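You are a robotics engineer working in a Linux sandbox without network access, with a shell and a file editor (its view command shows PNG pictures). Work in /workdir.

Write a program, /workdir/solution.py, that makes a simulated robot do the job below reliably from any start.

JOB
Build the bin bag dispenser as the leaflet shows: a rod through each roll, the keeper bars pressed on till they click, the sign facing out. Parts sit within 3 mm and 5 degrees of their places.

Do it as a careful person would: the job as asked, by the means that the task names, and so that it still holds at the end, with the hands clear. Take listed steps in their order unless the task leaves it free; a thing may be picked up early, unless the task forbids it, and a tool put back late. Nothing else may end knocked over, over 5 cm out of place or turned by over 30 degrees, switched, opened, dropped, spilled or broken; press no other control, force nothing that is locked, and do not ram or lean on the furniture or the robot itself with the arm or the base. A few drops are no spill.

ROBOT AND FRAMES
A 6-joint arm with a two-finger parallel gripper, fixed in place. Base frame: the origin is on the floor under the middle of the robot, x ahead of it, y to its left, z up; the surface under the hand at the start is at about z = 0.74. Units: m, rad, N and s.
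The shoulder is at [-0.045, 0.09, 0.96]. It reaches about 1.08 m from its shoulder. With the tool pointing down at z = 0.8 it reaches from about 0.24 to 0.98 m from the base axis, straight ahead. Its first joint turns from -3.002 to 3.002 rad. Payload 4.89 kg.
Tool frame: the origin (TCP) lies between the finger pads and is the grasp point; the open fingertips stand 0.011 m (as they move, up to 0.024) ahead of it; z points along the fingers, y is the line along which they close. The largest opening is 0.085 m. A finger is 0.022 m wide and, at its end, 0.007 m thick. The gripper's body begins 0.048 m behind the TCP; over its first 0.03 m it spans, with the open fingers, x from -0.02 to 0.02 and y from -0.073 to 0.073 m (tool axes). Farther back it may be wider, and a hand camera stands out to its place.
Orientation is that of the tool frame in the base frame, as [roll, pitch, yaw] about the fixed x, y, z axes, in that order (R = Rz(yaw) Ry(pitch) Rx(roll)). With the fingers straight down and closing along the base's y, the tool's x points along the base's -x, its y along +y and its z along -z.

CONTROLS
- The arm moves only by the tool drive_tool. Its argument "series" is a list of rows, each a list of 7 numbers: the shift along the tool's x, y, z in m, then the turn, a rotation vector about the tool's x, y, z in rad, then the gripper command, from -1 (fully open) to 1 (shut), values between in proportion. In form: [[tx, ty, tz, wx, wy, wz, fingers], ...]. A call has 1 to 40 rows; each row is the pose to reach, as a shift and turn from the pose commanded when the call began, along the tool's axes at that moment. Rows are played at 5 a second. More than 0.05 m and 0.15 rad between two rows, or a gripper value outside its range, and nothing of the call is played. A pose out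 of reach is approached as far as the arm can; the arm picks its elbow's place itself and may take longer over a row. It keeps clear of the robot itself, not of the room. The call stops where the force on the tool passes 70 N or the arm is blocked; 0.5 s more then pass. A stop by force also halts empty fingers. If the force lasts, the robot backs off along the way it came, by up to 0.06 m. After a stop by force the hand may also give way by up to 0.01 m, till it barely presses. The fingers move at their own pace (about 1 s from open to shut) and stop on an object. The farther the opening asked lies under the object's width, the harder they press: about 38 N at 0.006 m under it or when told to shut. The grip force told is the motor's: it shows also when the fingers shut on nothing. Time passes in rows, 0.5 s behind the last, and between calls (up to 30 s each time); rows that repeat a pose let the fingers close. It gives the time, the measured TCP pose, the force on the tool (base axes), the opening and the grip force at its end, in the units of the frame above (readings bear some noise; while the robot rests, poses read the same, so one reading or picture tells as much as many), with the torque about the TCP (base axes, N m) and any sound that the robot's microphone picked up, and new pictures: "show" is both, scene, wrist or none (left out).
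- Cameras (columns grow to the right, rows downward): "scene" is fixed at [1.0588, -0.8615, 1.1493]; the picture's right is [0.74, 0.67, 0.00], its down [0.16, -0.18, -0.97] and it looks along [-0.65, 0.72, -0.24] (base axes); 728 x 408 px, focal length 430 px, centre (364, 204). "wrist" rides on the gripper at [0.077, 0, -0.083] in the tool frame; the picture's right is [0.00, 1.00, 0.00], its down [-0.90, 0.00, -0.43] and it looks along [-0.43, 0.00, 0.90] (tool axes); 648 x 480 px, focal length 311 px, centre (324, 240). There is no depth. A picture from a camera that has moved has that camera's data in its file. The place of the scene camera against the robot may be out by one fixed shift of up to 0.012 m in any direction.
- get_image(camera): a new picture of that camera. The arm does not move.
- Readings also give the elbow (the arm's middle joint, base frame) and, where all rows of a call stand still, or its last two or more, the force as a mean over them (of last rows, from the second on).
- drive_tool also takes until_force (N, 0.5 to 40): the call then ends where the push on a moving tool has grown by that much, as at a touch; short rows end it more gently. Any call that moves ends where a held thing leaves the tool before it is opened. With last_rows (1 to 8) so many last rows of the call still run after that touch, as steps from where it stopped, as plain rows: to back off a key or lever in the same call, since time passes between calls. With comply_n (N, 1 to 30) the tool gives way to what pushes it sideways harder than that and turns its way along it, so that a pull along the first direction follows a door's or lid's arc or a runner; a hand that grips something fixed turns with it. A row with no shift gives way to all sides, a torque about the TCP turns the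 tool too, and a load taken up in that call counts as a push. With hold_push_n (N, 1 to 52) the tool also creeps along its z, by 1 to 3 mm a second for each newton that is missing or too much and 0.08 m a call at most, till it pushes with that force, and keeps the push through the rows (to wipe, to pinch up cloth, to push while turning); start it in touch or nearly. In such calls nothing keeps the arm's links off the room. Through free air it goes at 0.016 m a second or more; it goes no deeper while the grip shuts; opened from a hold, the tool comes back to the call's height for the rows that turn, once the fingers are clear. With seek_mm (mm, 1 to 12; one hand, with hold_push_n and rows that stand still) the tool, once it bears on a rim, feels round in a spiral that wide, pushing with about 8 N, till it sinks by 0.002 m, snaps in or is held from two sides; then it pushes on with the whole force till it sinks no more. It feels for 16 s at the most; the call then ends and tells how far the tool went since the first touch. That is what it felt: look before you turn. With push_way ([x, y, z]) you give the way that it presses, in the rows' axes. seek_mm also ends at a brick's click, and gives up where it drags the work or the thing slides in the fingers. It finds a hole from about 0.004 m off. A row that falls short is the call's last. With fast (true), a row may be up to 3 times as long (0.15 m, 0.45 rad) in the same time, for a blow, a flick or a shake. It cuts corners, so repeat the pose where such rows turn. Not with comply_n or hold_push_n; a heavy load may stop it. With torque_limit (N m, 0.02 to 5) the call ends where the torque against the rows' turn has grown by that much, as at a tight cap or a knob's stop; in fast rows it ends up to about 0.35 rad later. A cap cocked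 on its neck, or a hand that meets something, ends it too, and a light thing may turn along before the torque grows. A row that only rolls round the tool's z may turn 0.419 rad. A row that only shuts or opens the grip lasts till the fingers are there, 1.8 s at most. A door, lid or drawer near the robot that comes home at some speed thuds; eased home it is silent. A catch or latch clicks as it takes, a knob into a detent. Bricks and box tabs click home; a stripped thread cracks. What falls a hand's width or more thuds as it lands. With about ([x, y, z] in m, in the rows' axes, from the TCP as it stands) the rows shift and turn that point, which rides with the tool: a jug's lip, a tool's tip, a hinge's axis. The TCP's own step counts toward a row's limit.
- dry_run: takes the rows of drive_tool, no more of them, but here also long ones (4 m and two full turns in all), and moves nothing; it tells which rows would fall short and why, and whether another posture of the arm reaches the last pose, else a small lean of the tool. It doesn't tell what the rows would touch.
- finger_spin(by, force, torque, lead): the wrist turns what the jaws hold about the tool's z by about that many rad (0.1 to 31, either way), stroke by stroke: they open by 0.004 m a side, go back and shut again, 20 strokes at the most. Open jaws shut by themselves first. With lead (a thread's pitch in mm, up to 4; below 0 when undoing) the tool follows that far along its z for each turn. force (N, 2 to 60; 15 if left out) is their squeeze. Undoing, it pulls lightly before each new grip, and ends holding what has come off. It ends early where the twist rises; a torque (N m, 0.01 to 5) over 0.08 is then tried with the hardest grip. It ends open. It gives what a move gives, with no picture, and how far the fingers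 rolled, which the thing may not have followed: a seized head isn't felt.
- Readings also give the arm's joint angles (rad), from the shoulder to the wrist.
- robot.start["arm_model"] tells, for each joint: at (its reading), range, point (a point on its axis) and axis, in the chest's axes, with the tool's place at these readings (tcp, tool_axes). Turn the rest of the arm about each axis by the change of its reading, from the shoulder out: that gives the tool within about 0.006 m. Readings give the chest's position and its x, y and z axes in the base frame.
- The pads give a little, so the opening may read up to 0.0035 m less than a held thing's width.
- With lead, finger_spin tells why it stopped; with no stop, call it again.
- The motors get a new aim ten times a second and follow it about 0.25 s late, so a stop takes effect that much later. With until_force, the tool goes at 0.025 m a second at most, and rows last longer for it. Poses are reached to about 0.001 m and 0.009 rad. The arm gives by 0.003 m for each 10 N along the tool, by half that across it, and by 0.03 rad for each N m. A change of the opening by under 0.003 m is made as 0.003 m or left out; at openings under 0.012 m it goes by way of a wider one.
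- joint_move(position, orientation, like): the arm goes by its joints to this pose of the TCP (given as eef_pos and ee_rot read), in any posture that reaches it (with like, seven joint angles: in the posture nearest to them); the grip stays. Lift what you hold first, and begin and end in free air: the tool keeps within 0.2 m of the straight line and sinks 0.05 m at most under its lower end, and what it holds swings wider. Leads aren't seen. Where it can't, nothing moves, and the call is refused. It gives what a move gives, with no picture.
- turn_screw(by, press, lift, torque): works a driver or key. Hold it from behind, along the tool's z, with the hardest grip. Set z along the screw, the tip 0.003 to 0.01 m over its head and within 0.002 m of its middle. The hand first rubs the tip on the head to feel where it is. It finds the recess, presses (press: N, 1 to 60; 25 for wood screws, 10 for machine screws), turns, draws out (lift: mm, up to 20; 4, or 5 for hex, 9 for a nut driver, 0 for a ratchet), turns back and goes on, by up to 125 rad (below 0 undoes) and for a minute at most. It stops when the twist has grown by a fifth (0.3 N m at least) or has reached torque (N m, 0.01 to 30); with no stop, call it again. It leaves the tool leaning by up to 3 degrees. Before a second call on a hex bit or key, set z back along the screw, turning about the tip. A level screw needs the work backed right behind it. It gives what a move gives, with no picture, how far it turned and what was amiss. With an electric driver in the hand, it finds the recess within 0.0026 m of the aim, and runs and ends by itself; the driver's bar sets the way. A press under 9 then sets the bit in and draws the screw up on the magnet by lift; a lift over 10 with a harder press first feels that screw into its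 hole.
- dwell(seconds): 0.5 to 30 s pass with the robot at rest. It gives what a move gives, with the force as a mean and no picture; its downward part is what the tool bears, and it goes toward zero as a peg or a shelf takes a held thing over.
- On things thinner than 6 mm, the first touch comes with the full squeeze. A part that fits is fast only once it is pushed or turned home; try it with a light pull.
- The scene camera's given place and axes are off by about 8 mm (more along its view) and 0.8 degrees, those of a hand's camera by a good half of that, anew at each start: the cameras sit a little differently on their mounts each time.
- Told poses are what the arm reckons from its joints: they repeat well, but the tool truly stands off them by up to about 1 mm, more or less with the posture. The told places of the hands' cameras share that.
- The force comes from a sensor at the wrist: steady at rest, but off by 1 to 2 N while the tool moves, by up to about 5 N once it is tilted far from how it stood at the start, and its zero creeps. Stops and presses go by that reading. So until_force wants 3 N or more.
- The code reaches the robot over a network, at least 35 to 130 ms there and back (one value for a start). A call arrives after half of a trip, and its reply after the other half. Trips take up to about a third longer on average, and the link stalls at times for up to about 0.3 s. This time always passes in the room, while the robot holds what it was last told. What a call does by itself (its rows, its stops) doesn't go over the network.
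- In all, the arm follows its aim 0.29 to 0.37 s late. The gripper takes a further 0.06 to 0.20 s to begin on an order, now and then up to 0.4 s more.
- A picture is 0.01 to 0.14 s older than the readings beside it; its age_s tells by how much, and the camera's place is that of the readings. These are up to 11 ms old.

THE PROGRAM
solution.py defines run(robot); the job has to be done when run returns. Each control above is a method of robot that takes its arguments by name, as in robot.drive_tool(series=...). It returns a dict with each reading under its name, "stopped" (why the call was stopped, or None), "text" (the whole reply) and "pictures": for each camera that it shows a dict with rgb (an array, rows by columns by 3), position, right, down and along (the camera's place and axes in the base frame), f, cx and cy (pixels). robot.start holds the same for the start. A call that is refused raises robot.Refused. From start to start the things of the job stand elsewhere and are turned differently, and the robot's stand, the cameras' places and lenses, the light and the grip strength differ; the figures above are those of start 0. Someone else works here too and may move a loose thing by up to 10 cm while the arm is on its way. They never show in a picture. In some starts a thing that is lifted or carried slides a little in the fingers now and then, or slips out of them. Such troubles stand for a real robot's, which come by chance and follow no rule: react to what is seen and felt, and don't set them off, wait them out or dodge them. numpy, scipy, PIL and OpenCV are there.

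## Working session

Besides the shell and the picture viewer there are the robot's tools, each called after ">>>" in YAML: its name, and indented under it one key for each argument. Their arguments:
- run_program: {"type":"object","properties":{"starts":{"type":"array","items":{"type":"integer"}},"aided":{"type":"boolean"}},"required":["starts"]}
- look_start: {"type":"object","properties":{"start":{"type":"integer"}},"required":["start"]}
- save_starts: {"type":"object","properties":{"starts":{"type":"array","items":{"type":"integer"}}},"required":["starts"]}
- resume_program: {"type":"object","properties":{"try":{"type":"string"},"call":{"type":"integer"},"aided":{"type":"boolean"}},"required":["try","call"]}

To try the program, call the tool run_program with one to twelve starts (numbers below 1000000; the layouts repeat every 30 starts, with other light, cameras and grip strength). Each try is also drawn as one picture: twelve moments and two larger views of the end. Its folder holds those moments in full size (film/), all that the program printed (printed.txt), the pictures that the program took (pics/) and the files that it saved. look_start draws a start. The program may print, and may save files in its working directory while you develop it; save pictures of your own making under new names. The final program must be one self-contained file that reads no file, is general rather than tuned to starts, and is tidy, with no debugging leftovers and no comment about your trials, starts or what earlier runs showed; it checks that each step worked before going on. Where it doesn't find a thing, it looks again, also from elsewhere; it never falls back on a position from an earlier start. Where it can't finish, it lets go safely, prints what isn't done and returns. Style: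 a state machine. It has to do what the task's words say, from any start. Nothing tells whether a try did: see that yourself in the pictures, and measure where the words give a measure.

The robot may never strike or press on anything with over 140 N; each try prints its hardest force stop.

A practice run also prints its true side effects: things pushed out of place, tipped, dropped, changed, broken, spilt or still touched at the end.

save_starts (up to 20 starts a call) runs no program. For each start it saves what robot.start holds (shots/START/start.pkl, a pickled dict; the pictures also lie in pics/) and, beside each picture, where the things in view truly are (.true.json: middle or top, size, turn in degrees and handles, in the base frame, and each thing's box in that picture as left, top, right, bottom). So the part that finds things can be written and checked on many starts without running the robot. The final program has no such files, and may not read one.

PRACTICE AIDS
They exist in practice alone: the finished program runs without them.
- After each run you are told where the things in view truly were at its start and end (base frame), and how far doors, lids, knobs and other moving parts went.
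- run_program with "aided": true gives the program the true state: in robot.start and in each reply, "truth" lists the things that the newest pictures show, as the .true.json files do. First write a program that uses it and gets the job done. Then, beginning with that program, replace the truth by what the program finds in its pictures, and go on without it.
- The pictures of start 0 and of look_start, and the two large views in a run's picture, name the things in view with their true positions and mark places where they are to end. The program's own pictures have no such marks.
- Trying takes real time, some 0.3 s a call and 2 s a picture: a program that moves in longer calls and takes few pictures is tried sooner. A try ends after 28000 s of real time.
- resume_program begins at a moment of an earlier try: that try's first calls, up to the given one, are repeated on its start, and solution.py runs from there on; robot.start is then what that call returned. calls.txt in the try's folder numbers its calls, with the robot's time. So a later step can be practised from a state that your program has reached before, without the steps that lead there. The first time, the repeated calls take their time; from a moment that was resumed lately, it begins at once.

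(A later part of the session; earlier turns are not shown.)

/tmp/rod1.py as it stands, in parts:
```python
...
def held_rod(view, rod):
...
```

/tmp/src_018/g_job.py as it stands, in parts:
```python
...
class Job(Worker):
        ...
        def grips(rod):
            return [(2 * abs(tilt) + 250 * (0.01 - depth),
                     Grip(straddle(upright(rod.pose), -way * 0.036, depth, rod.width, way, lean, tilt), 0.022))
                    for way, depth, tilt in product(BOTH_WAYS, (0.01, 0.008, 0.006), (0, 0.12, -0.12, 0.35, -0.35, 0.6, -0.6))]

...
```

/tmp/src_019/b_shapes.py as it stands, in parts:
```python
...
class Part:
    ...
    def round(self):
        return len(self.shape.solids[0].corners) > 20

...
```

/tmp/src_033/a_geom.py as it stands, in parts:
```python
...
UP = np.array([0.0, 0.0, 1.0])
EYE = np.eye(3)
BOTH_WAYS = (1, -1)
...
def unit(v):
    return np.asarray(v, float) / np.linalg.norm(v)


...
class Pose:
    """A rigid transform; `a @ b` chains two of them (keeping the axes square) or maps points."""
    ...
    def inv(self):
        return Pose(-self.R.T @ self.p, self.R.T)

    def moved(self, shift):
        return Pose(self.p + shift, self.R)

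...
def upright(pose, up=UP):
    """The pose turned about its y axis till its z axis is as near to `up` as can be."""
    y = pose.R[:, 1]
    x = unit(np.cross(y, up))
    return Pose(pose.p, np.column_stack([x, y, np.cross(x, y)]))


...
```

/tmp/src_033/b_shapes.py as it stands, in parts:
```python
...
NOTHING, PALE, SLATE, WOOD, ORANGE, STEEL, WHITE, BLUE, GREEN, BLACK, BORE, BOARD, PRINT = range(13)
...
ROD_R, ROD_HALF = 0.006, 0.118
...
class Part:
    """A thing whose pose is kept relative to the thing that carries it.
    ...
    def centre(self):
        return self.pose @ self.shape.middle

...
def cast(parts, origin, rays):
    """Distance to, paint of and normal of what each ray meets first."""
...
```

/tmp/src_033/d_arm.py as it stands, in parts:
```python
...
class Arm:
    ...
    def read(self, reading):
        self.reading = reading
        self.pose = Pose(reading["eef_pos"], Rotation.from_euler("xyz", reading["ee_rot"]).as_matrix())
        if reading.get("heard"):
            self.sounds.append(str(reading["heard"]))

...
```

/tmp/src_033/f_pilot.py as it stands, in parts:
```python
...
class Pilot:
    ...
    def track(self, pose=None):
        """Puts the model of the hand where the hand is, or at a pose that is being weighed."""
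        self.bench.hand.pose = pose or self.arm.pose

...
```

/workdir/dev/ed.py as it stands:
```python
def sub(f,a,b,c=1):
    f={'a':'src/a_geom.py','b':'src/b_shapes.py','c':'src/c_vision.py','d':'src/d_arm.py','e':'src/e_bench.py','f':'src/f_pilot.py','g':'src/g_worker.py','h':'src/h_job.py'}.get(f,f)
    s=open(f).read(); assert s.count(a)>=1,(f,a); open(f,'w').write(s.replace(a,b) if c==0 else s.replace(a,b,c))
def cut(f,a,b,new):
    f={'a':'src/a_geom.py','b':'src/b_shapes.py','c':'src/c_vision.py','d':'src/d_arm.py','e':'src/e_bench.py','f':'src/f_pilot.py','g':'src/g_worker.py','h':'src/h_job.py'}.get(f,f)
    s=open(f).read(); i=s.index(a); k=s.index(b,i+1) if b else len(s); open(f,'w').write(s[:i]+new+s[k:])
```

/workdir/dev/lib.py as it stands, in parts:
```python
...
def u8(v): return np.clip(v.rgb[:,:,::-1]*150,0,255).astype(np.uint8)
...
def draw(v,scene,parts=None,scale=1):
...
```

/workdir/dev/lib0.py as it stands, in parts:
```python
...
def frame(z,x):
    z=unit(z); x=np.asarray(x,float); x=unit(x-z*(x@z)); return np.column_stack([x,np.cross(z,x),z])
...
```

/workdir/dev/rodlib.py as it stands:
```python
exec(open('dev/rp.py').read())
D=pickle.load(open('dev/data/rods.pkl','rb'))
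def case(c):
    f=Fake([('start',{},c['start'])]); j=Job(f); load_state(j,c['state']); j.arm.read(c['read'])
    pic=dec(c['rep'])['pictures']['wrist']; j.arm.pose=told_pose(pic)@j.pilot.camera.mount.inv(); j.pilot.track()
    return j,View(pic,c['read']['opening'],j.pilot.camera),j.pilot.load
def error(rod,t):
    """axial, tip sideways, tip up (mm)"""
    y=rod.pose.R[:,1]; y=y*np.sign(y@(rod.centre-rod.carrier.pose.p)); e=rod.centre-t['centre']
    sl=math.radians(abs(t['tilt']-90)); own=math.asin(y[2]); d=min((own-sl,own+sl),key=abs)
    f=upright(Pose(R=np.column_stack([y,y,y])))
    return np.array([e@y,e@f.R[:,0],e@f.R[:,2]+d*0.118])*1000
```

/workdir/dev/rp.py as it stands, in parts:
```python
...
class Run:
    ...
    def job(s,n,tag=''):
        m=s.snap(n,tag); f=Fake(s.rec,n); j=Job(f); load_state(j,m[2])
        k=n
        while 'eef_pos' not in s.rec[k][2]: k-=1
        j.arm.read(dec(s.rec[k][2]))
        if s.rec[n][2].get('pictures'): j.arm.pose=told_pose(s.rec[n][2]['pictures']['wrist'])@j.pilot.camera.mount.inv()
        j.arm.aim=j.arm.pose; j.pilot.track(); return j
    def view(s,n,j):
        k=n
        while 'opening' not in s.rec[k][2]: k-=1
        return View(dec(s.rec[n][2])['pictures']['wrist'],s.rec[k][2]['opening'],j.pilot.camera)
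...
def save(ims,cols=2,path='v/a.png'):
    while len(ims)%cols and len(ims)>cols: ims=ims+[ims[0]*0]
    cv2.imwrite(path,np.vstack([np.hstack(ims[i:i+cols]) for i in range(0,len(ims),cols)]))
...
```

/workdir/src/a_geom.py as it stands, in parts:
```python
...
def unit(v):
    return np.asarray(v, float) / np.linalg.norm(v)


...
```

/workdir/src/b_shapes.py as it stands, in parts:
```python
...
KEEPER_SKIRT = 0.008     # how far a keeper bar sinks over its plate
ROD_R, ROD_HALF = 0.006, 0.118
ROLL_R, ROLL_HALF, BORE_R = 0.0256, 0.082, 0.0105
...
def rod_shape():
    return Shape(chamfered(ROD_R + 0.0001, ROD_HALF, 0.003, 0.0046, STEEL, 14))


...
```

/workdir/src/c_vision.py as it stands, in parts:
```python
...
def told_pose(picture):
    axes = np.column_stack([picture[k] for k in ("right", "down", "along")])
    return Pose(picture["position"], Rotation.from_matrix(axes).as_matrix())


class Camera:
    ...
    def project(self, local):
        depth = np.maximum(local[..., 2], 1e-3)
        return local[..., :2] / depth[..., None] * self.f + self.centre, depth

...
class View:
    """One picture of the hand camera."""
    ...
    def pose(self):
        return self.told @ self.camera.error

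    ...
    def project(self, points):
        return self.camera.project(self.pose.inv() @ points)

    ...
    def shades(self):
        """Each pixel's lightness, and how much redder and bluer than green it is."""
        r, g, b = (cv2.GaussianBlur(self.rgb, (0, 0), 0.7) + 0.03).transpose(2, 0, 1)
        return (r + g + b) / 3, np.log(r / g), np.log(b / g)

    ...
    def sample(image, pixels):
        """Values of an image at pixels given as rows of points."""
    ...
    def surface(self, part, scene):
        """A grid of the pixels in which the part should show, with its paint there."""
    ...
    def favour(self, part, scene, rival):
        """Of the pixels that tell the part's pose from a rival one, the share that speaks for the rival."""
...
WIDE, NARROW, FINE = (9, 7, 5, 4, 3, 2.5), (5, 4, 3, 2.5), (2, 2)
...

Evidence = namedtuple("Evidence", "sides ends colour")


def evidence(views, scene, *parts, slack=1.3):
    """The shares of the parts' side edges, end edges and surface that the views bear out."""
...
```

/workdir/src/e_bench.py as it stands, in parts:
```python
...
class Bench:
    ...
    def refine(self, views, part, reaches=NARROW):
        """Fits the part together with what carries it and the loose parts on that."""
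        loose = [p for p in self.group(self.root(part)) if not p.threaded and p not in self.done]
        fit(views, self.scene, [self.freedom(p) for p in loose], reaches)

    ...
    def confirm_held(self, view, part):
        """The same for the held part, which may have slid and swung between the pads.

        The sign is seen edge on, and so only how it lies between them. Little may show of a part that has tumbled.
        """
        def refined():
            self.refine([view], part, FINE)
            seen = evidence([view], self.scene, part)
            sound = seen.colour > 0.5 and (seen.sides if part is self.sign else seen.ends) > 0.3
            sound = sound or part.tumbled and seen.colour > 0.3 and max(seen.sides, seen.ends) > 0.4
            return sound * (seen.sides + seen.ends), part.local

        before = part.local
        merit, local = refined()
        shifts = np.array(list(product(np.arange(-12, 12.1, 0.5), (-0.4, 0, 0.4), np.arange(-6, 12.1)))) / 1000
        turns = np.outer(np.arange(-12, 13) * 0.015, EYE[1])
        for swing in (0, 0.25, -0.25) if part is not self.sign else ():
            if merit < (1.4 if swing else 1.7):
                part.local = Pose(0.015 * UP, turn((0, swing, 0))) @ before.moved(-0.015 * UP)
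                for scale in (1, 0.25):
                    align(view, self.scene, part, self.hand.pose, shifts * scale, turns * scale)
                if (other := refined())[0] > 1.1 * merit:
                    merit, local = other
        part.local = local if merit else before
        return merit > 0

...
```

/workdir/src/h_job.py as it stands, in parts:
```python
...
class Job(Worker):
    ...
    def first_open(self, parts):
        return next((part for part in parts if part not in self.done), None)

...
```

```bash
cd /workdir && cat > /tmp/t.py <<'EOF'
exec(open('dev/rodlib.py').read()); exec(open('/tmp/rod1.py').read())
cv2.setNumThreads(1)
def one(i):
    c=D[i]; j,v,rod=case(c); e0=error(rod,c['truth'])
    rod.local,m=held_rod(v,rod); e1=error(rod,c['truth']); j.bench.refine([v],rod,FINE)
    return [m,*e0,*e1,*error(rod,c['truth']),*evidence([v],j.bench.scene,rod)]
import multiprocessing as mp
with mp.Pool(2) as p: A=np.array(p.map(one,range(len(D))))
np.save('/tmp/A.npy',A)
for n,s in (('old',slice(1,4)),('search',slice(4,7)),('fit',slice(7,10))): print(n,np.median(A[:,s],0).round(1),np.percentile(np.abs(A[:,s]),[50,90,99,100],axis=0).round(1).tolist())
print('merit',np.percentile(A[:,0],[0,1,5,50]).round(2),'ev',np.percentile(A[:,10:],[0,1,5,50],axis=0).round(2).tolist())
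for c,a in zip(D,A):
    if abs(a[9])>3 or abs(a[8])>2.5 or abs(a[7])>2.5 or a[0]<1.0: print(c['run'],c['n'],c['first'],a.round(1))
EOF
OMP_NUM_THREADS=1 OPENBLAS_NUM_THREADS=1 timeout 570 python /tmp/t.py
```

```text
old [-0.1  0.1  0.7] [[0.5, 0.4, 0.8], [1.8, 1.0, 1.8], [11.5, 1.9, 24.4], [14.5, 3.7, 44.4]]
search [ 1.1 -0.1  0.4] [[1.1, 0.5, 0.7], [2.7, 1.1, 1.8], [5.1, 2.1, 5.3], [30.3, 3.4, 21.8]]
fit [0.  0.1 0.7] [[0.4, 0.4, 0.8], [1.1, 1.0, 1.6], [4.8, 1.9, 2.6], [29.6, 2.5, 20.3]]
merit [0.64 0.88 1.18 1.61] ev [[0.29, 0.14, 0.73], [0.38, 0.33, 0.82], [0.58, 0.55, 0.86], [0.9, 0.93, 0.94]]
024_8 352 True [ 1.4  0.4 -0.3 -2.5  1.6 -0.3 -5.6  0.7 -0.3 -3.4  0.7  0.6  1. ]
024_9 253 True [ 0.8  0.6 -0.1  0.3 -2.5  0.2 -0.7 -1.8  0.1 -0.4  0.4  0.1  1. ]
025_20 291 True [ 1.   0.1  0.7 -0.3  1.2  0.6 -1.1  0.2  0.8 -0.3  0.7  0.4  1. ]
025_20 347 True [0.9 0.3 1.5 0.4 1.4 1.7 0.  0.4 1.6 0.3 0.7 0.2 1. ]
026_2 264 False [ 1.5  0.4  0.3  0.   3.3 -0.5 -0.8  3.4 -0.3 -0.6  0.8  0.7  0.9]
027_0 193 True [0.9 0.5 0.9 0.8 0.8 1.  1.2 0.4 0.9 0.9 0.8 0.3 1. ]
027_27 103 True [ 0.8  1.7  0.5  0.4  3.7  0.6  0.4  4.6  0.6 -0.2  0.8  0.3  1. ]
027_27 108 False [1.4 0.7 0.5 1.9 5.6 0.7 1.  6.  0.6 0.8 1.  0.5 1. ]
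027_27 110 False [ 1.4 -1.   0.6  1.3  4.   0.9  0.4  4.4  0.7  0.   0.9  0.5  1. ]
027_27 180 True [ 0.7  1.   0.2 -0.5 10.3  0.3 -2.2 10.1  0.2 -2.6  0.8  0.5  1. ]
027_27 185 False [ 1.2  1.5 -0.5 -0.6  5.9 -3.4 -1.9  5.  -2.5 -1.2  0.8  1.   0.9]
027_27 187 False [ 1.2  0.5 -0.5 -0.9 30.3 -3.  -6.4 29.6 -0.9 -1.6  0.7  0.5  0.9]
027_6 97 True [ 1.   1.9 -0.3  0.4  3.8 -0.2 -0.3  3.3 -0.1  0.3  0.3  0.7  1. ]
027_6 102 False [1.3 3.  0.5 1.7 4.3 0.6 1.6 4.5 0.5 1.4 0.9 0.5 1. ]
027_6 104 False [1.3 3.3 0.2 1.7 2.9 0.2 1.7 3.2 0.2 1.7 0.9 0.8 1. ]
027_6 174 True [1.2 1.5 0.6 1.1 2.2 0.8 1.  2.7 0.7 0.8 0.8 1.  1. ]
027_6 179 False [ 1.3  2.2  0.   0.2  2.9  0.2 -0.1  3.5  0.  -0.2  0.9  0.6  1. ]
027_6 181 False [ 1.2  2.7 -0.   1.   2.2  0.1  0.9  2.6 -0.1  1.   0.9  0.8  1. ]
028_20 305 True [1.  0.6 1.1 0.7 2.  1.3 0.2 0.9 1.2 0.5 0.6 0.6 1. ]
028_27 109 True [  0.6   2.8  -0.6  -5.6  10.7  -0.3 -21.8  10.2  -0.2 -20.3   0.4   0.3
   1. ]
028_27 117 False [ 1.4  3.4  1.   0.2  4.3  1.   0.1  4.7  1.  -0.1  1.   0.4  1. ]
028_27 119 False [ 1.4  3.3  0.9 -0.2  2.8  0.8 -0.3  3.3  0.8 -0.2  1.   0.6  1. ]
028_27 204 True [ 0.8  0.8  0.   0.4  2.8  0.  -0.   2.7  0.1 -0.1  0.8  0.3  1. ]
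028_27 209 False [ 1.2  0.4  0.5  0.5  4.2 -1.5 -0.2  4.6 -1.4 -0.3  0.8  0.7  0.9]
028_27 211 False [ 1.2  0.5 -0.5  1.4  4.7 -2.2  0.8  4.4 -2.2  0.6  0.8  1.   0.9]
```

```bash
cd /workdir && cat > /tmp/t.py <<'EOF'
exec(open('dev/rodlib.py').read()); exec(open('/tmp/rod1.py').read())
ims=[]
for c in D:
    if (c['run'],c['n']) not in [('027_27',180),('027_27',187),('027_27',108),('028_27',109),('028_27',117),('024_8',352)]: continue
    j,v,rod=case(c); e0=error(rod,c['truth']); t=time.time()
    rod.local,m=held_rod(v,rod); e1=error(rod,c['truth'])
    ims.append(draw(v,j.bench.scene,[rod])[:440,174:474])
save(ims,6)
EOF
python /tmp/t.py
```

```text
(no output)
```

View /workdir/v/a.png

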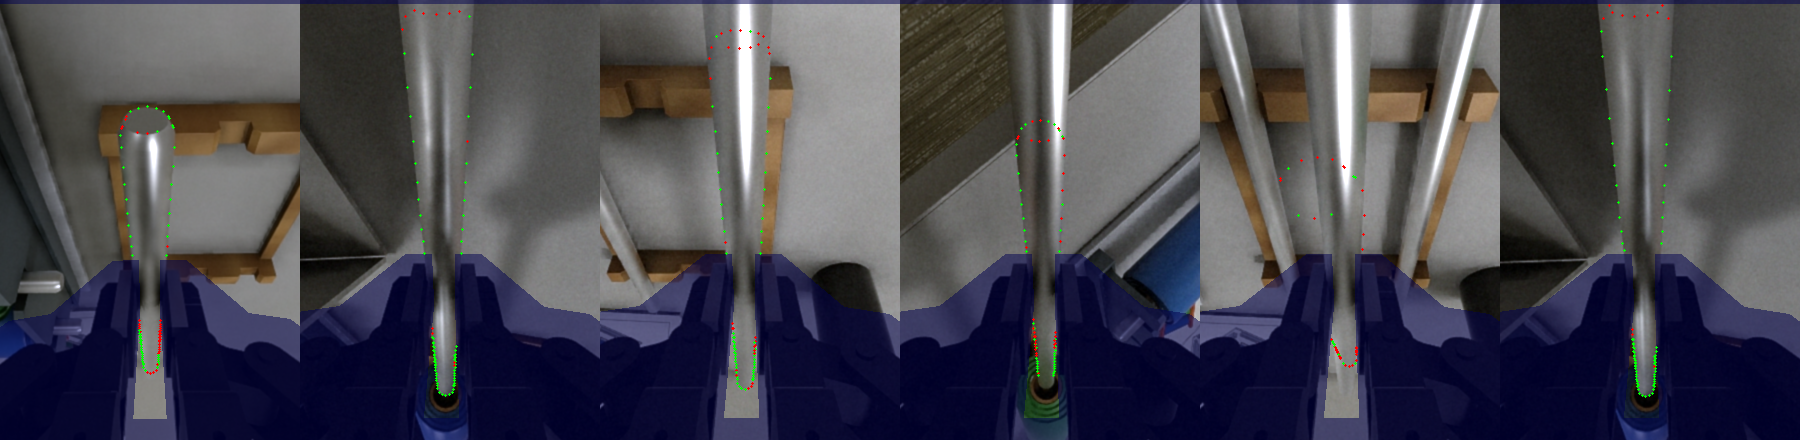

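```bash
cd /workdir && cat > /tmp/e.py <<'EOF'
exec(open('dev/ed.py').read())
sub('a','''    return np.asarray(v, float) / np.linalg.norm(v)
''','''    return np.asarray(v, float) / np.linalg.norm(v, axis=-1, keepdims=True)
''')
sub('c','''Evidence = namedtuple("Evidence", "sides ends colour")
''','''class HeldRod:
    """Finds how a rod sits in the fingers, however far it has swung, by how well its outline lies on edges.

    A guess is the middle of the end next to the camera and a point of the axis between the pads, in the tool frame.
    """

    def __init__(self, view, rod):
        self.view, self.eye = view, rod.carrier.pose.inv() @ view.pose
        self.slopes = np.dstack([*np.gradient(np.log(view.shades[0] + 0.05))[::-1], view.clear]).astype(np.float32)
        way = -rod.local.R[:, 1] * np.sign(rod.local.R[0, 1])
        behind = (rod.local.p - 0.012 * UP) @ way
        self.grip, self.stub = (rod.local.p - behind * way) * (1, 0, 1), ROD_HALF - behind
        self.across = np.cross(EYE[1], way)

    def on_edges(self, points, tangents):
        """For each row of points, how clearly edges run through them along the tangents."""
        pixels, ahead = (self.view.camera.project(self.eye.inv() @ p)[0] for p in (points, points + 1e-3 * tangents))
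        u, v = unit(ahead - pixels + 1e-9).transpose(2, 0, 1)
        du, dv, shown = View.sample(self.slopes, pixels).transpose(2, 0, 1)
        clearness = (np.abs(du * v - dv * u) - np.abs(du * u + dv * v)) / (np.hypot(du, dv) + 0.02)
        return (shown * clearness + 0.25 * (1 - shown)).mean(1)

    def merit(self, ends, grips, detail=2):
        def arc(along, radius, angles):
            rim = np.cos(angles)[:, None] * side + np.sin(angles)[:, None] * up
            return self.on_edges(ends + along * way + radius * rim, np.cross(way, rim))

        def sides(first, last, count):
            axis = ends + np.geomspace(first, last, count)[:, None] * way + ROD_R * sine * up
            return sum(self.on_edges(axis + s * ROD_R * np.sqrt(1 - sine ** 2) * side, way) for s in BOTH_WAYS) / 2

        merit = -0.02 * (((grips - self.grip) / (0.005, 0.0007, 0.005)) ** 2).sum(-1)
        merit -= 0.02 * ((np.linalg.norm(grips - ends, axis=1) - self.stub) / 0.004) ** 2
        ends, way = ends[:, None], unit(grips - ends)[:, None]
        sight = np.cross(way, np.cross(self.eye.p - ends, way))
        up, side = unit(sight), np.cross(way, unit(sight))
        sine = np.minimum(ROD_R / np.linalg.norm(sight, axis=2, keepdims=True), 0.9)
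        merit += arc(0, ROD_END_R, np.linspace(0, 2 * math.pi, 16 * detail, endpoint=False)) + sides(0.005, 0.065, 10 * detail)
        if detail > 1:
            merit += 0.5 * sides(0.11, 0.23, 12) + 0.4 * arc(2 * ROD_HALF - 0.003, ROD_R, np.linspace(0.5, math.pi - 0.5, 7))
        return np.where((way[:, 0, 2] > 0.34) & (way[:, 0, 2] < 0.85), merit, -1)

    def seeds(self):
        pixels = np.mgrid[-30:31:2.0, -160:280:2.0].reshape(2, -1).T + (self.view.camera.centre[0], 0)
        rays = self.view.rays(pixels) @ self.view.pose.R @ self.eye.R.T
        ends = (self.eye.p + rays[:, None] * np.geomspace(0.035, 0.11, 26)[:, None]).reshape(-1, 3)
        ends = ends[(np.abs(np.linalg.norm(ends - self.grip, axis=1) - self.stub) < 0.016) & (np.abs(ends[:, 1]) < 0.004)]
        merit = np.concatenate([self.merit(some, self.grip + 0 * some, 1) for some in np.array_split(ends, 8)])
        guesses = product(ends[np.argsort(-merit)[:40]], self.grip + np.outer(np.arange(-5, 6) * 0.002, self.across))
        return np.array(list(guesses)).transpose(1, 0, 2)

    def best(self):
        """The merit and the pose in the hand of the best guess that a random climb from the seeds ends in."""
        chance, (ends, grips) = np.random.default_rng(0), self.seeds()
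        merit = self.merit(ends, grips)
        for stride in 0.001 * 0.975 ** np.arange(60):
            a, b, c, d, e = chance.normal(size=(5, len(ends), 1)) * (chance.random((5, len(ends), 1)) < 0.4) * stride
            sight = unit(ends - self.eye.p)
            new_ends = ends + 1.5 * a * sight + 0.3 * b * EYE[1] + 0.4 * c * np.cross(sight, EYE[1])
            new_grips = grips + d * self.across + 0.3 * e * EYE[1]
            better = (new := self.merit(new_ends, new_grips)) > merit
            ends[better], grips[better], merit[better] = new_ends[better], new_grips[better], new[better]
        k = merit.argmax()
        way = unit(grips[k] - ends[k])
        return merit[k], upright(Pose(ends[k] + ROD_HALF * way, np.outer(way, EYE[1])), -UP)


Evidence = namedtuple("Evidence", "sides ends colour")
''')
sub('b','ROD_R, ROD_HALF = 0.006, 0.118','ROD_R, ROD_END_R, ROD_HALF = 0.006, 0.0046, 0.118')
sub('b','0.003, 0.0046, STEEL','0.003, ROD_END_R, STEEL')
sub('e','''        before = part.local
        merit, local = refined()
''','''        before = part.local
        if part in self.rods:
            merit, local = HeldRod(view, part).best()
            if merit > 0.75:
                part.local = local
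                self.refine([view], part, FINE)
            return merit > 0.75
        merit, local = refined()
''')
EOF
python /tmp/e.py && cat > /tmp/t.py <<'EOF'
exec(open('dev/rodlib.py').read())
cv2.setNumThreads(1)
def one(i):
    c=D[i]; j,v,rod=case(c); e0=error(rod,c['truth'])
    t=time.time(); m,rod.local=HeldRod(v,rod).best(); e1=error(rod,c['truth']); j.bench.refine([v],rod,FINE)
    return [m,*e0,*e1,*error(rod,c['truth']),*evidence([v],j.bench.scene,rod),time.time()-t]
import multiprocessing as mp
with mp.Pool(2) as p: A=np.array(p.map(one,range(len(D))))
np.save('/tmp/A.npy',A)
for n,s in (('old',slice(1,4)),('search',slice(4,7)),('fit',slice(7,10))): print(n,np.median(A[:,s],0).round(1),np.percentile(np.abs(A[:,s]),[50,90,99,100],axis=0).round(1).tolist())
print('merit',np.percentile(A[:,0],[0,1,5,50]).round(2),'ev',np.percentile(A[:,10:],[0,1,5,50],axis=0).round(2).tolist())
for c,a in zip(D,A):
    if abs(a[9])>3 or abs(a[8])>2.5 or abs(a[7])>3.5 or a[0]<1.0: print(c['run'],c['n'],c['first'],a[:12].round(1))
EOF
OMP_NUM_THREADS=1 OPENBLAS_NUM_THREADS=1 timeout 570 python /tmp/t.py
```

```text
old [-0.1  0.1  0.7] [[0.5, 0.4, 0.8], [1.8, 1.0, 1.8], [11.5, 1.9, 24.4], [14.5, 3.7, 44.4]]
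search [ 1.  -0.1  0.4] [[1.0, 0.4, 0.7], [2.5, 1.1, 2.1], [4.6, 2.0, 13.9], [13.0, 4.8, 74.7]]
fit [-0.   0.1  0.7] [[0.4, 0.4, 0.8], [1.1, 1.0, 1.8], [4.2, 2.0, 15.8], [14.7, 4.7, 74.1]]
merit [0.74 0.93 1.17 1.67] ev [[0.06, 0.0, 0.68, 0.57], [0.36, 0.14, 0.77, 0.6], [0.56, 0.5, 0.86, 0.67], [0.9, 0.93, 0.94, 0.97]]
024_8 352 True [ 1.5  0.4 -0.3 -2.5  1.7 -0.4 -5.5  0.7 -0.3 -3.3  0.7  0.6]
024_9 253 True [ 0.9  0.6 -0.1  0.3 -2.1  0.2 -0.6 -1.8  0.1 -0.4  0.4  0.1]
025_20 347 True [1.  0.3 1.5 0.4 1.3 1.5 0.5 0.4 1.6 0.4 0.7 0.2]
026_4 109 True [ 1.   0.7  0.7  0.4  6.9  0.6 -1.1  7.9  0.4 -0.8  0.6  0.6]
026_4 114 False [ 1.2  1.4  0.1  1.2  8.9 -1.8  4.5 10.4 -2.2  5.3  0.6  0.1]
026_4 116 False [ 1.1  1.3  0.3  1.9  9.7 -2.5  4.7  9.4 -2.3  5.3  0.7  0.2]
026_5 97 True [  0.9  -1.2   0.1  -1.4  -1.3  -1.  -19.   -1.3  -1.  -17.9   0.7   0.1]
026_5 102 False [ 1.2 -0.5 -0.9  0.3  4.3 -0.3 10.1  3.5 -0.2 10.1  0.6  0.3]
026_5 174 True [  1.2   6.3   1.5  44.4   3.1   0.1 -13.8   1.    0.2 -14.5   0.3   1. ]
026_5 179 False [  1.2   4.   -1.2  23.3   4.   -1.1 -28.4   3.1  -1.  -27.6   0.4   0.7]
026_5 181 False [ 1.2  9.6 -1.  13.   4.4  0.3 -8.3  3.6  0.3 -8.1  0.4  0.4]
026_5 237 True [  0.8   5.3  -0.5  -1.7  13.    4.8 -74.7  14.7   4.7 -74.1   0.1   0.1]
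026_5 242 False [ 0.7  2.7 -0.7 -1.  -0.3 -0.2 -6.4 -0.3 -0.1 -5.7  0.6  0.6]
026_5 244 False [ 0.8 -0.6 -0.3  0.  -2.4 -0.8 28.1 -2.5 -0.6 28.8  0.3  0.6]
026_5 314 True [  1.1  -0.2  -0.1  -1.6   3.8  -0.8 -14.1   3.1  -1.1 -19.    0.4   0.8]
026_5 319 False [ 1.2 -0.2 -0.5  0.2  3.2 -0.4  8.8  2.5 -0.1  8.1  0.6  0.6]
026_5 321 False [ 1.  -0.3 -0.8  0.1  4.9 -1.6 -7.3  3.9 -1.5 -6.3  0.9  0. ]
027_27 103 True [ 1.1  1.7  0.5  0.4  3.8  0.6  0.4  4.7  0.6 -0.2  0.8  0.3]
027_27 187 False [ 1.5  0.5 -0.5 -0.9  3.3 -2.6 -1.5  2.  -2.5 -1.1  0.8  1. ]
028_20 305 True [1.  0.6 1.1 0.7 1.9 1.4 0.1 0.9 1.2 0.5 0.6 0.6]
028_22 141 True [ 1.5 -0.4 -0.6  1.   0.6  0.2  8.3 -0.1  0.   5.4  0.6  0.7]
```

```bash
cd /workdir && sed -i 's/np.mgrid\[-30:31:2.0, -160:280:2.0\]/np.mgrid[-100:101:2.0, -160:280:2.0]/' src/c_vision.py && OMP_NUM_THREADS=1 OPENBLAS_NUM_THREADS=1 timeout 570 python /tmp/t.py
```

```text
old [-0.1  0.1  0.7] [[0.5, 0.4, 0.8], [1.8, 1.0, 1.8], [11.5, 1.9, 24.4], [14.5, 3.7, 44.4]]
search [ 1.  -0.1  0.4] [[1.0, 0.4, 0.7], [2.3, 1.0, 1.8], [3.5, 2.0, 5.3], [3.9, 2.6, 6.9]]
fit [-0.   0.1  0.7] [[0.4, 0.4, 0.8], [1.0, 0.9, 1.6], [3.0, 1.9, 2.5], [4.7, 2.5, 3.3]]
merit [0.88 1.03 1.25 1.69] ev [[0.28, 0.0, 0.73, 0.61], [0.42, 0.35, 0.82, 0.69], [0.59, 0.57, 0.86, 0.78], [0.9, 0.93, 0.94, 1.06]]
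024_8 352 True [ 1.5  0.4 -0.3 -2.5  1.7 -0.4 -5.5  0.7 -0.3 -3.3  0.7  0.6]
024_9 253 True [ 0.9  0.6 -0.1  0.3 -2.1  0.2 -0.6 -1.8  0.1 -0.4  0.4  0.1]
025_20 347 True [1.  0.3 1.5 0.4 1.3 1.5 0.5 0.4 1.6 0.4 0.7 0.2]
027_27 103 True [ 1.1  1.7  0.5  0.4  3.8  0.6  0.4  4.7  0.6 -0.2  0.8  0.3]
027_27 187 False [ 1.5  0.5 -0.5 -0.9  3.3 -2.6 -1.5  2.  -2.5 -1.1  0.8  1. ]
028_20 305 True [1.  0.6 1.1 0.7 1.9 1.4 0.1 0.9 1.2 0.5 0.6 0.6]
```

```bash
cd /workdir && cat > /tmp/t.py <<'EOF'
exec(open('dev/rp.py').read())
def tell(view,part,scene,rival):
    twin, paint = Part(part.name, part.shape, local=rival), part.shape.paints[0]
    others = [p for p in scene if p is not part]
    pixels = np.vstack([view.surface(p, others)[0] for p in (part, twin)])
    first, second = (cast(others + [p], view.pose.p, view.rays(pixels))[1] == paint for p in (part, twin))
    return int((first&~second).sum()),int((second&~first).sum()),round(view.favour(part,scene,rival),2)
for r,cs in (('34_128',((110,113,.021),(124,127,.021),(124,129,.056))),('34_137',((104,107,.021),(143,146,.021),(143,148,.056))),('34_136',((104,107,.021),(104,109,.056)))):
  R=Run(r)
  for m,n,d in cs:
    if not R.rec[n][2].get('pictures'): print(r,n,'nopic',[k for k in range(n-6,n+6) if R.rec[k][2].get('pictures')]); continue
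    j=R.job(m,'load'); rod=j.pilot.load; roll=j.first_open(j.bench.rolls)
    j.arm.pose=told_pose(R.rec[n][2]['pictures']['wrist'])@j.pilot.camera.mount.inv(); j.pilot.track(); v=R.view(n,j)
    way=roll.pose.R[:,1]*np.sign(roll.pose.R[:,1]@rod.pose.R[:,1])
    a=tell(v,roll,j.bench.scene,roll.pose.moved(d*way)); j.bench.confirm_held(v,rod)
    print(r,n,a,tell(v,roll,j.bench.scene,roll.pose.moved(d*way)))
EOF
python /tmp/t.py; dev/lg 34_138 300 345
```

```text
34_128 113 (22, 13, np.float64(0.83)) (29, 37, np.float64(0.91))
34_128 127 (8, 0, np.float32(0.62)) (8, 0, np.float32(0.62))
34_128 129 (19, 0, np.float64(0.79)) (19, 0, np.float64(0.79))
34_137 107 (7, 3, np.float64(0.7)) (6, 1, np.float32(0.58))
34_137 146 (24, 13, np.float64(0.36)) (24, 13, np.float64(0.36))
34_137 148 (61, 29, np.float64(0.08)) (59, 28, np.float64(0.07))
34_136 107 nopic [103, 105, 108, 110]
34_136 109 nopic [103, 105, 108, 110, 113]
    .301 t=714.7 11r 4 [0.5925, 0.0976, 0.7903] F[0.2, -0.3, -0.2] o=0.0
    .302 t=720.0 23r 8 [0.6499, 0.1678, 0.7897] F[-0.4, -0.7, -0.2] o=0.0
  pushrod#305 True at -0.2
  seen#307 plate rack True 73/93/91 err [0.1, 0.4, 0.6] tilt 0
  seen#307 black roll True 97/100/86 err [0.6, 0.2, 0.4] tilt 90
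== HANG 307 t 729.8 cpu 202
  seen#309 plate rack True 73/93/90 err [0.1, 0.4, 0.6] tilt 0
  seen#309 black roll True 96/100/85 err [0.6, 0.1, 0.4] tilt 90
  grip black roll [0.    0.    0.012] [ 0.  0. -1.] cpu 203
  one#311 plate rack True [0.75, 0.62, 0.92] err [-0.2, 0.4, 0.6] tilt 0
    .313 t=739.7 8r 7 [0.7327, 0.2682, 0.7939] F[0.0, -0.3, -0.3] o=0.0619
  load#317 black roll 97/55/89 [0.2, -0.1, 10.9] pitch -0.2 slope -0.1 err [0.1, 0.2, 1.1] tilt 90
  load#319 black roll 100/54/90 [1.2, -0.2, 10.2] pitch -0.1 slope -0.4 err [0.2, -0.6, 2.1] tilt 90
  one#319 base True [0.69, 0.69, 0.94] err [0.4, 0.0, 0.6] tilt 0
  load#321 black roll 78/55/92 [1.2, -0.2, 10.5] pitch -0.0 slope -0.5 err [-0.2, -0.6, 1.2] tilt 90
  one#321 base False [0.48, 0.21, 0.93] err [0.4, 0.0, 0.6] tilt 0
  seen#323 base True 96/68/95 err [0.4, 0.7, 0.6] tilt 0
  load#325 black roll 100/57/93 [1.0, -0.2, 10.2] pitch -0.3 slope -0.0 err [0.6, -0.6, 2.2] tilt 90
  one#325 base True [0.68, 0.7, 0.94] err [0.7, 0.1, 0.6] tilt 0
  load#327 black roll 78/46/93 [1.1, -0.2, 10.3] pitch -0.2 slope -0.1 err [0.1, -0.7, 1.4] tilt 90
  one#327 base False [0.4, 0.19, 0.93] err [0.7, 0.1, 0.6] tilt 0
  seen#329 base True 97/69/96 err [0.3, 0.5, 0.6] tilt 0
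  load#331 black roll 100/57/93 [1.0, -0.2, 10.2] pitch -0.4 slope -0.0 err [-0.4, -0.0, 2.2] tilt 90
  one#331 base True [0.66, 0.68, 0.94] err [0.4, 0.0, 0.6] tilt 0
  load#333 black roll 78/53/93 [1.1, -0.2, 10.5] pitch -0.1 slope -0.3 err [-0.2, -0.4, 1.8] tilt 90
  one#333 base False [0.44, 0.25, 0.93] err [0.4, 0.0, 0.6] tilt 0
  seen#335 base True 96/69/94 err [0.5, 0.7, 0.6] tilt 0
!! the base cannot be made out under the black roll
== HANG 336 t 827.6 cpu 263
  load#338 black roll 100/54/92 [0.9, -0.2, 10.2] pitch -0.3 slope -0.6 err [-0.1, -1.3, 1.5] tilt 90
  one#338 base True [0.7, 0.71, 0.94] err [0.7, 0.1, 0.6] tilt 0
  load#340 black roll 78/38/92 [1.0, -0.2, 10.4] pitch -0.1 slope -0.2 err [-0.5, -0.7, 1.7] tilt 90
  one#340 base True [0.44, 0.33, 0.93] err [1.0, 1.5, 0.6] tilt 0
    .342 t=856.9 9r 5 [0.5563, 0.3646, 0.8079] F[0.2, -0.4, -2.1] o=0.0504
    .343 t=858.5 7r 4 [0.5563, 0.3646, 0.8043] F[0.5, 0.0, -1.7] o=0.0504 TOUCH 5
```

```bash
cd /workdir && cat > /tmp/t.py <<'EOF'
exec(open('dev/rp.py').read())
ims=[]
for r,cs in (('34_128',((110,113,.021),(124,127,.021),(124,129,.056))),('34_137',((104,107,.021),(143,146,.021),(143,148,.056)))):
  R=Run(r)
  for m,n,d in cs:
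    j=R.job(m,'load'); rod=j.pilot.load; part=roll=j.first_open(j.bench.rolls)
    j.arm.pose=told_pose(R.rec[n][2]['pictures']['wrist'])@j.pilot.camera.mount.inv(); j.pilot.track(); view=v=R.view(n,j)
    way=roll.pose.R[:,1]*np.sign(roll.pose.R[:,1]@rod.pose.R[:,1]); j.bench.confirm_held(v,rod); scene=j.bench.scene
    twin, paint = Part(part.name, part.shape, local=roll.pose.moved(d*way)), part.shape.paints[0]
    others = [p for p in scene if p is not part]
    pixels = np.vstack([view.surface(p, others)[0] for p in (part, twin)])
    first, second = (cast(others + [p], view.pose.p, view.rays(pixels))[1] == paint for p in (part, twin))
    im=cv2.resize(u8(v),None,fx=4,fy=4,interpolation=cv2.INTER_CUBIC)
    for q,a,b in zip(pixels,first,second):
        if a!=b: cv2.circle(im,tuple((q*4+2).astype(int).tolist()),1,(0,255,0) if a else (0,0,255),-1)
    ims.append(im[280*4:430*4,290*4:370*4])
save(ims,6)
EOF
python /tmp/t.py
```

```text
(no output)
```

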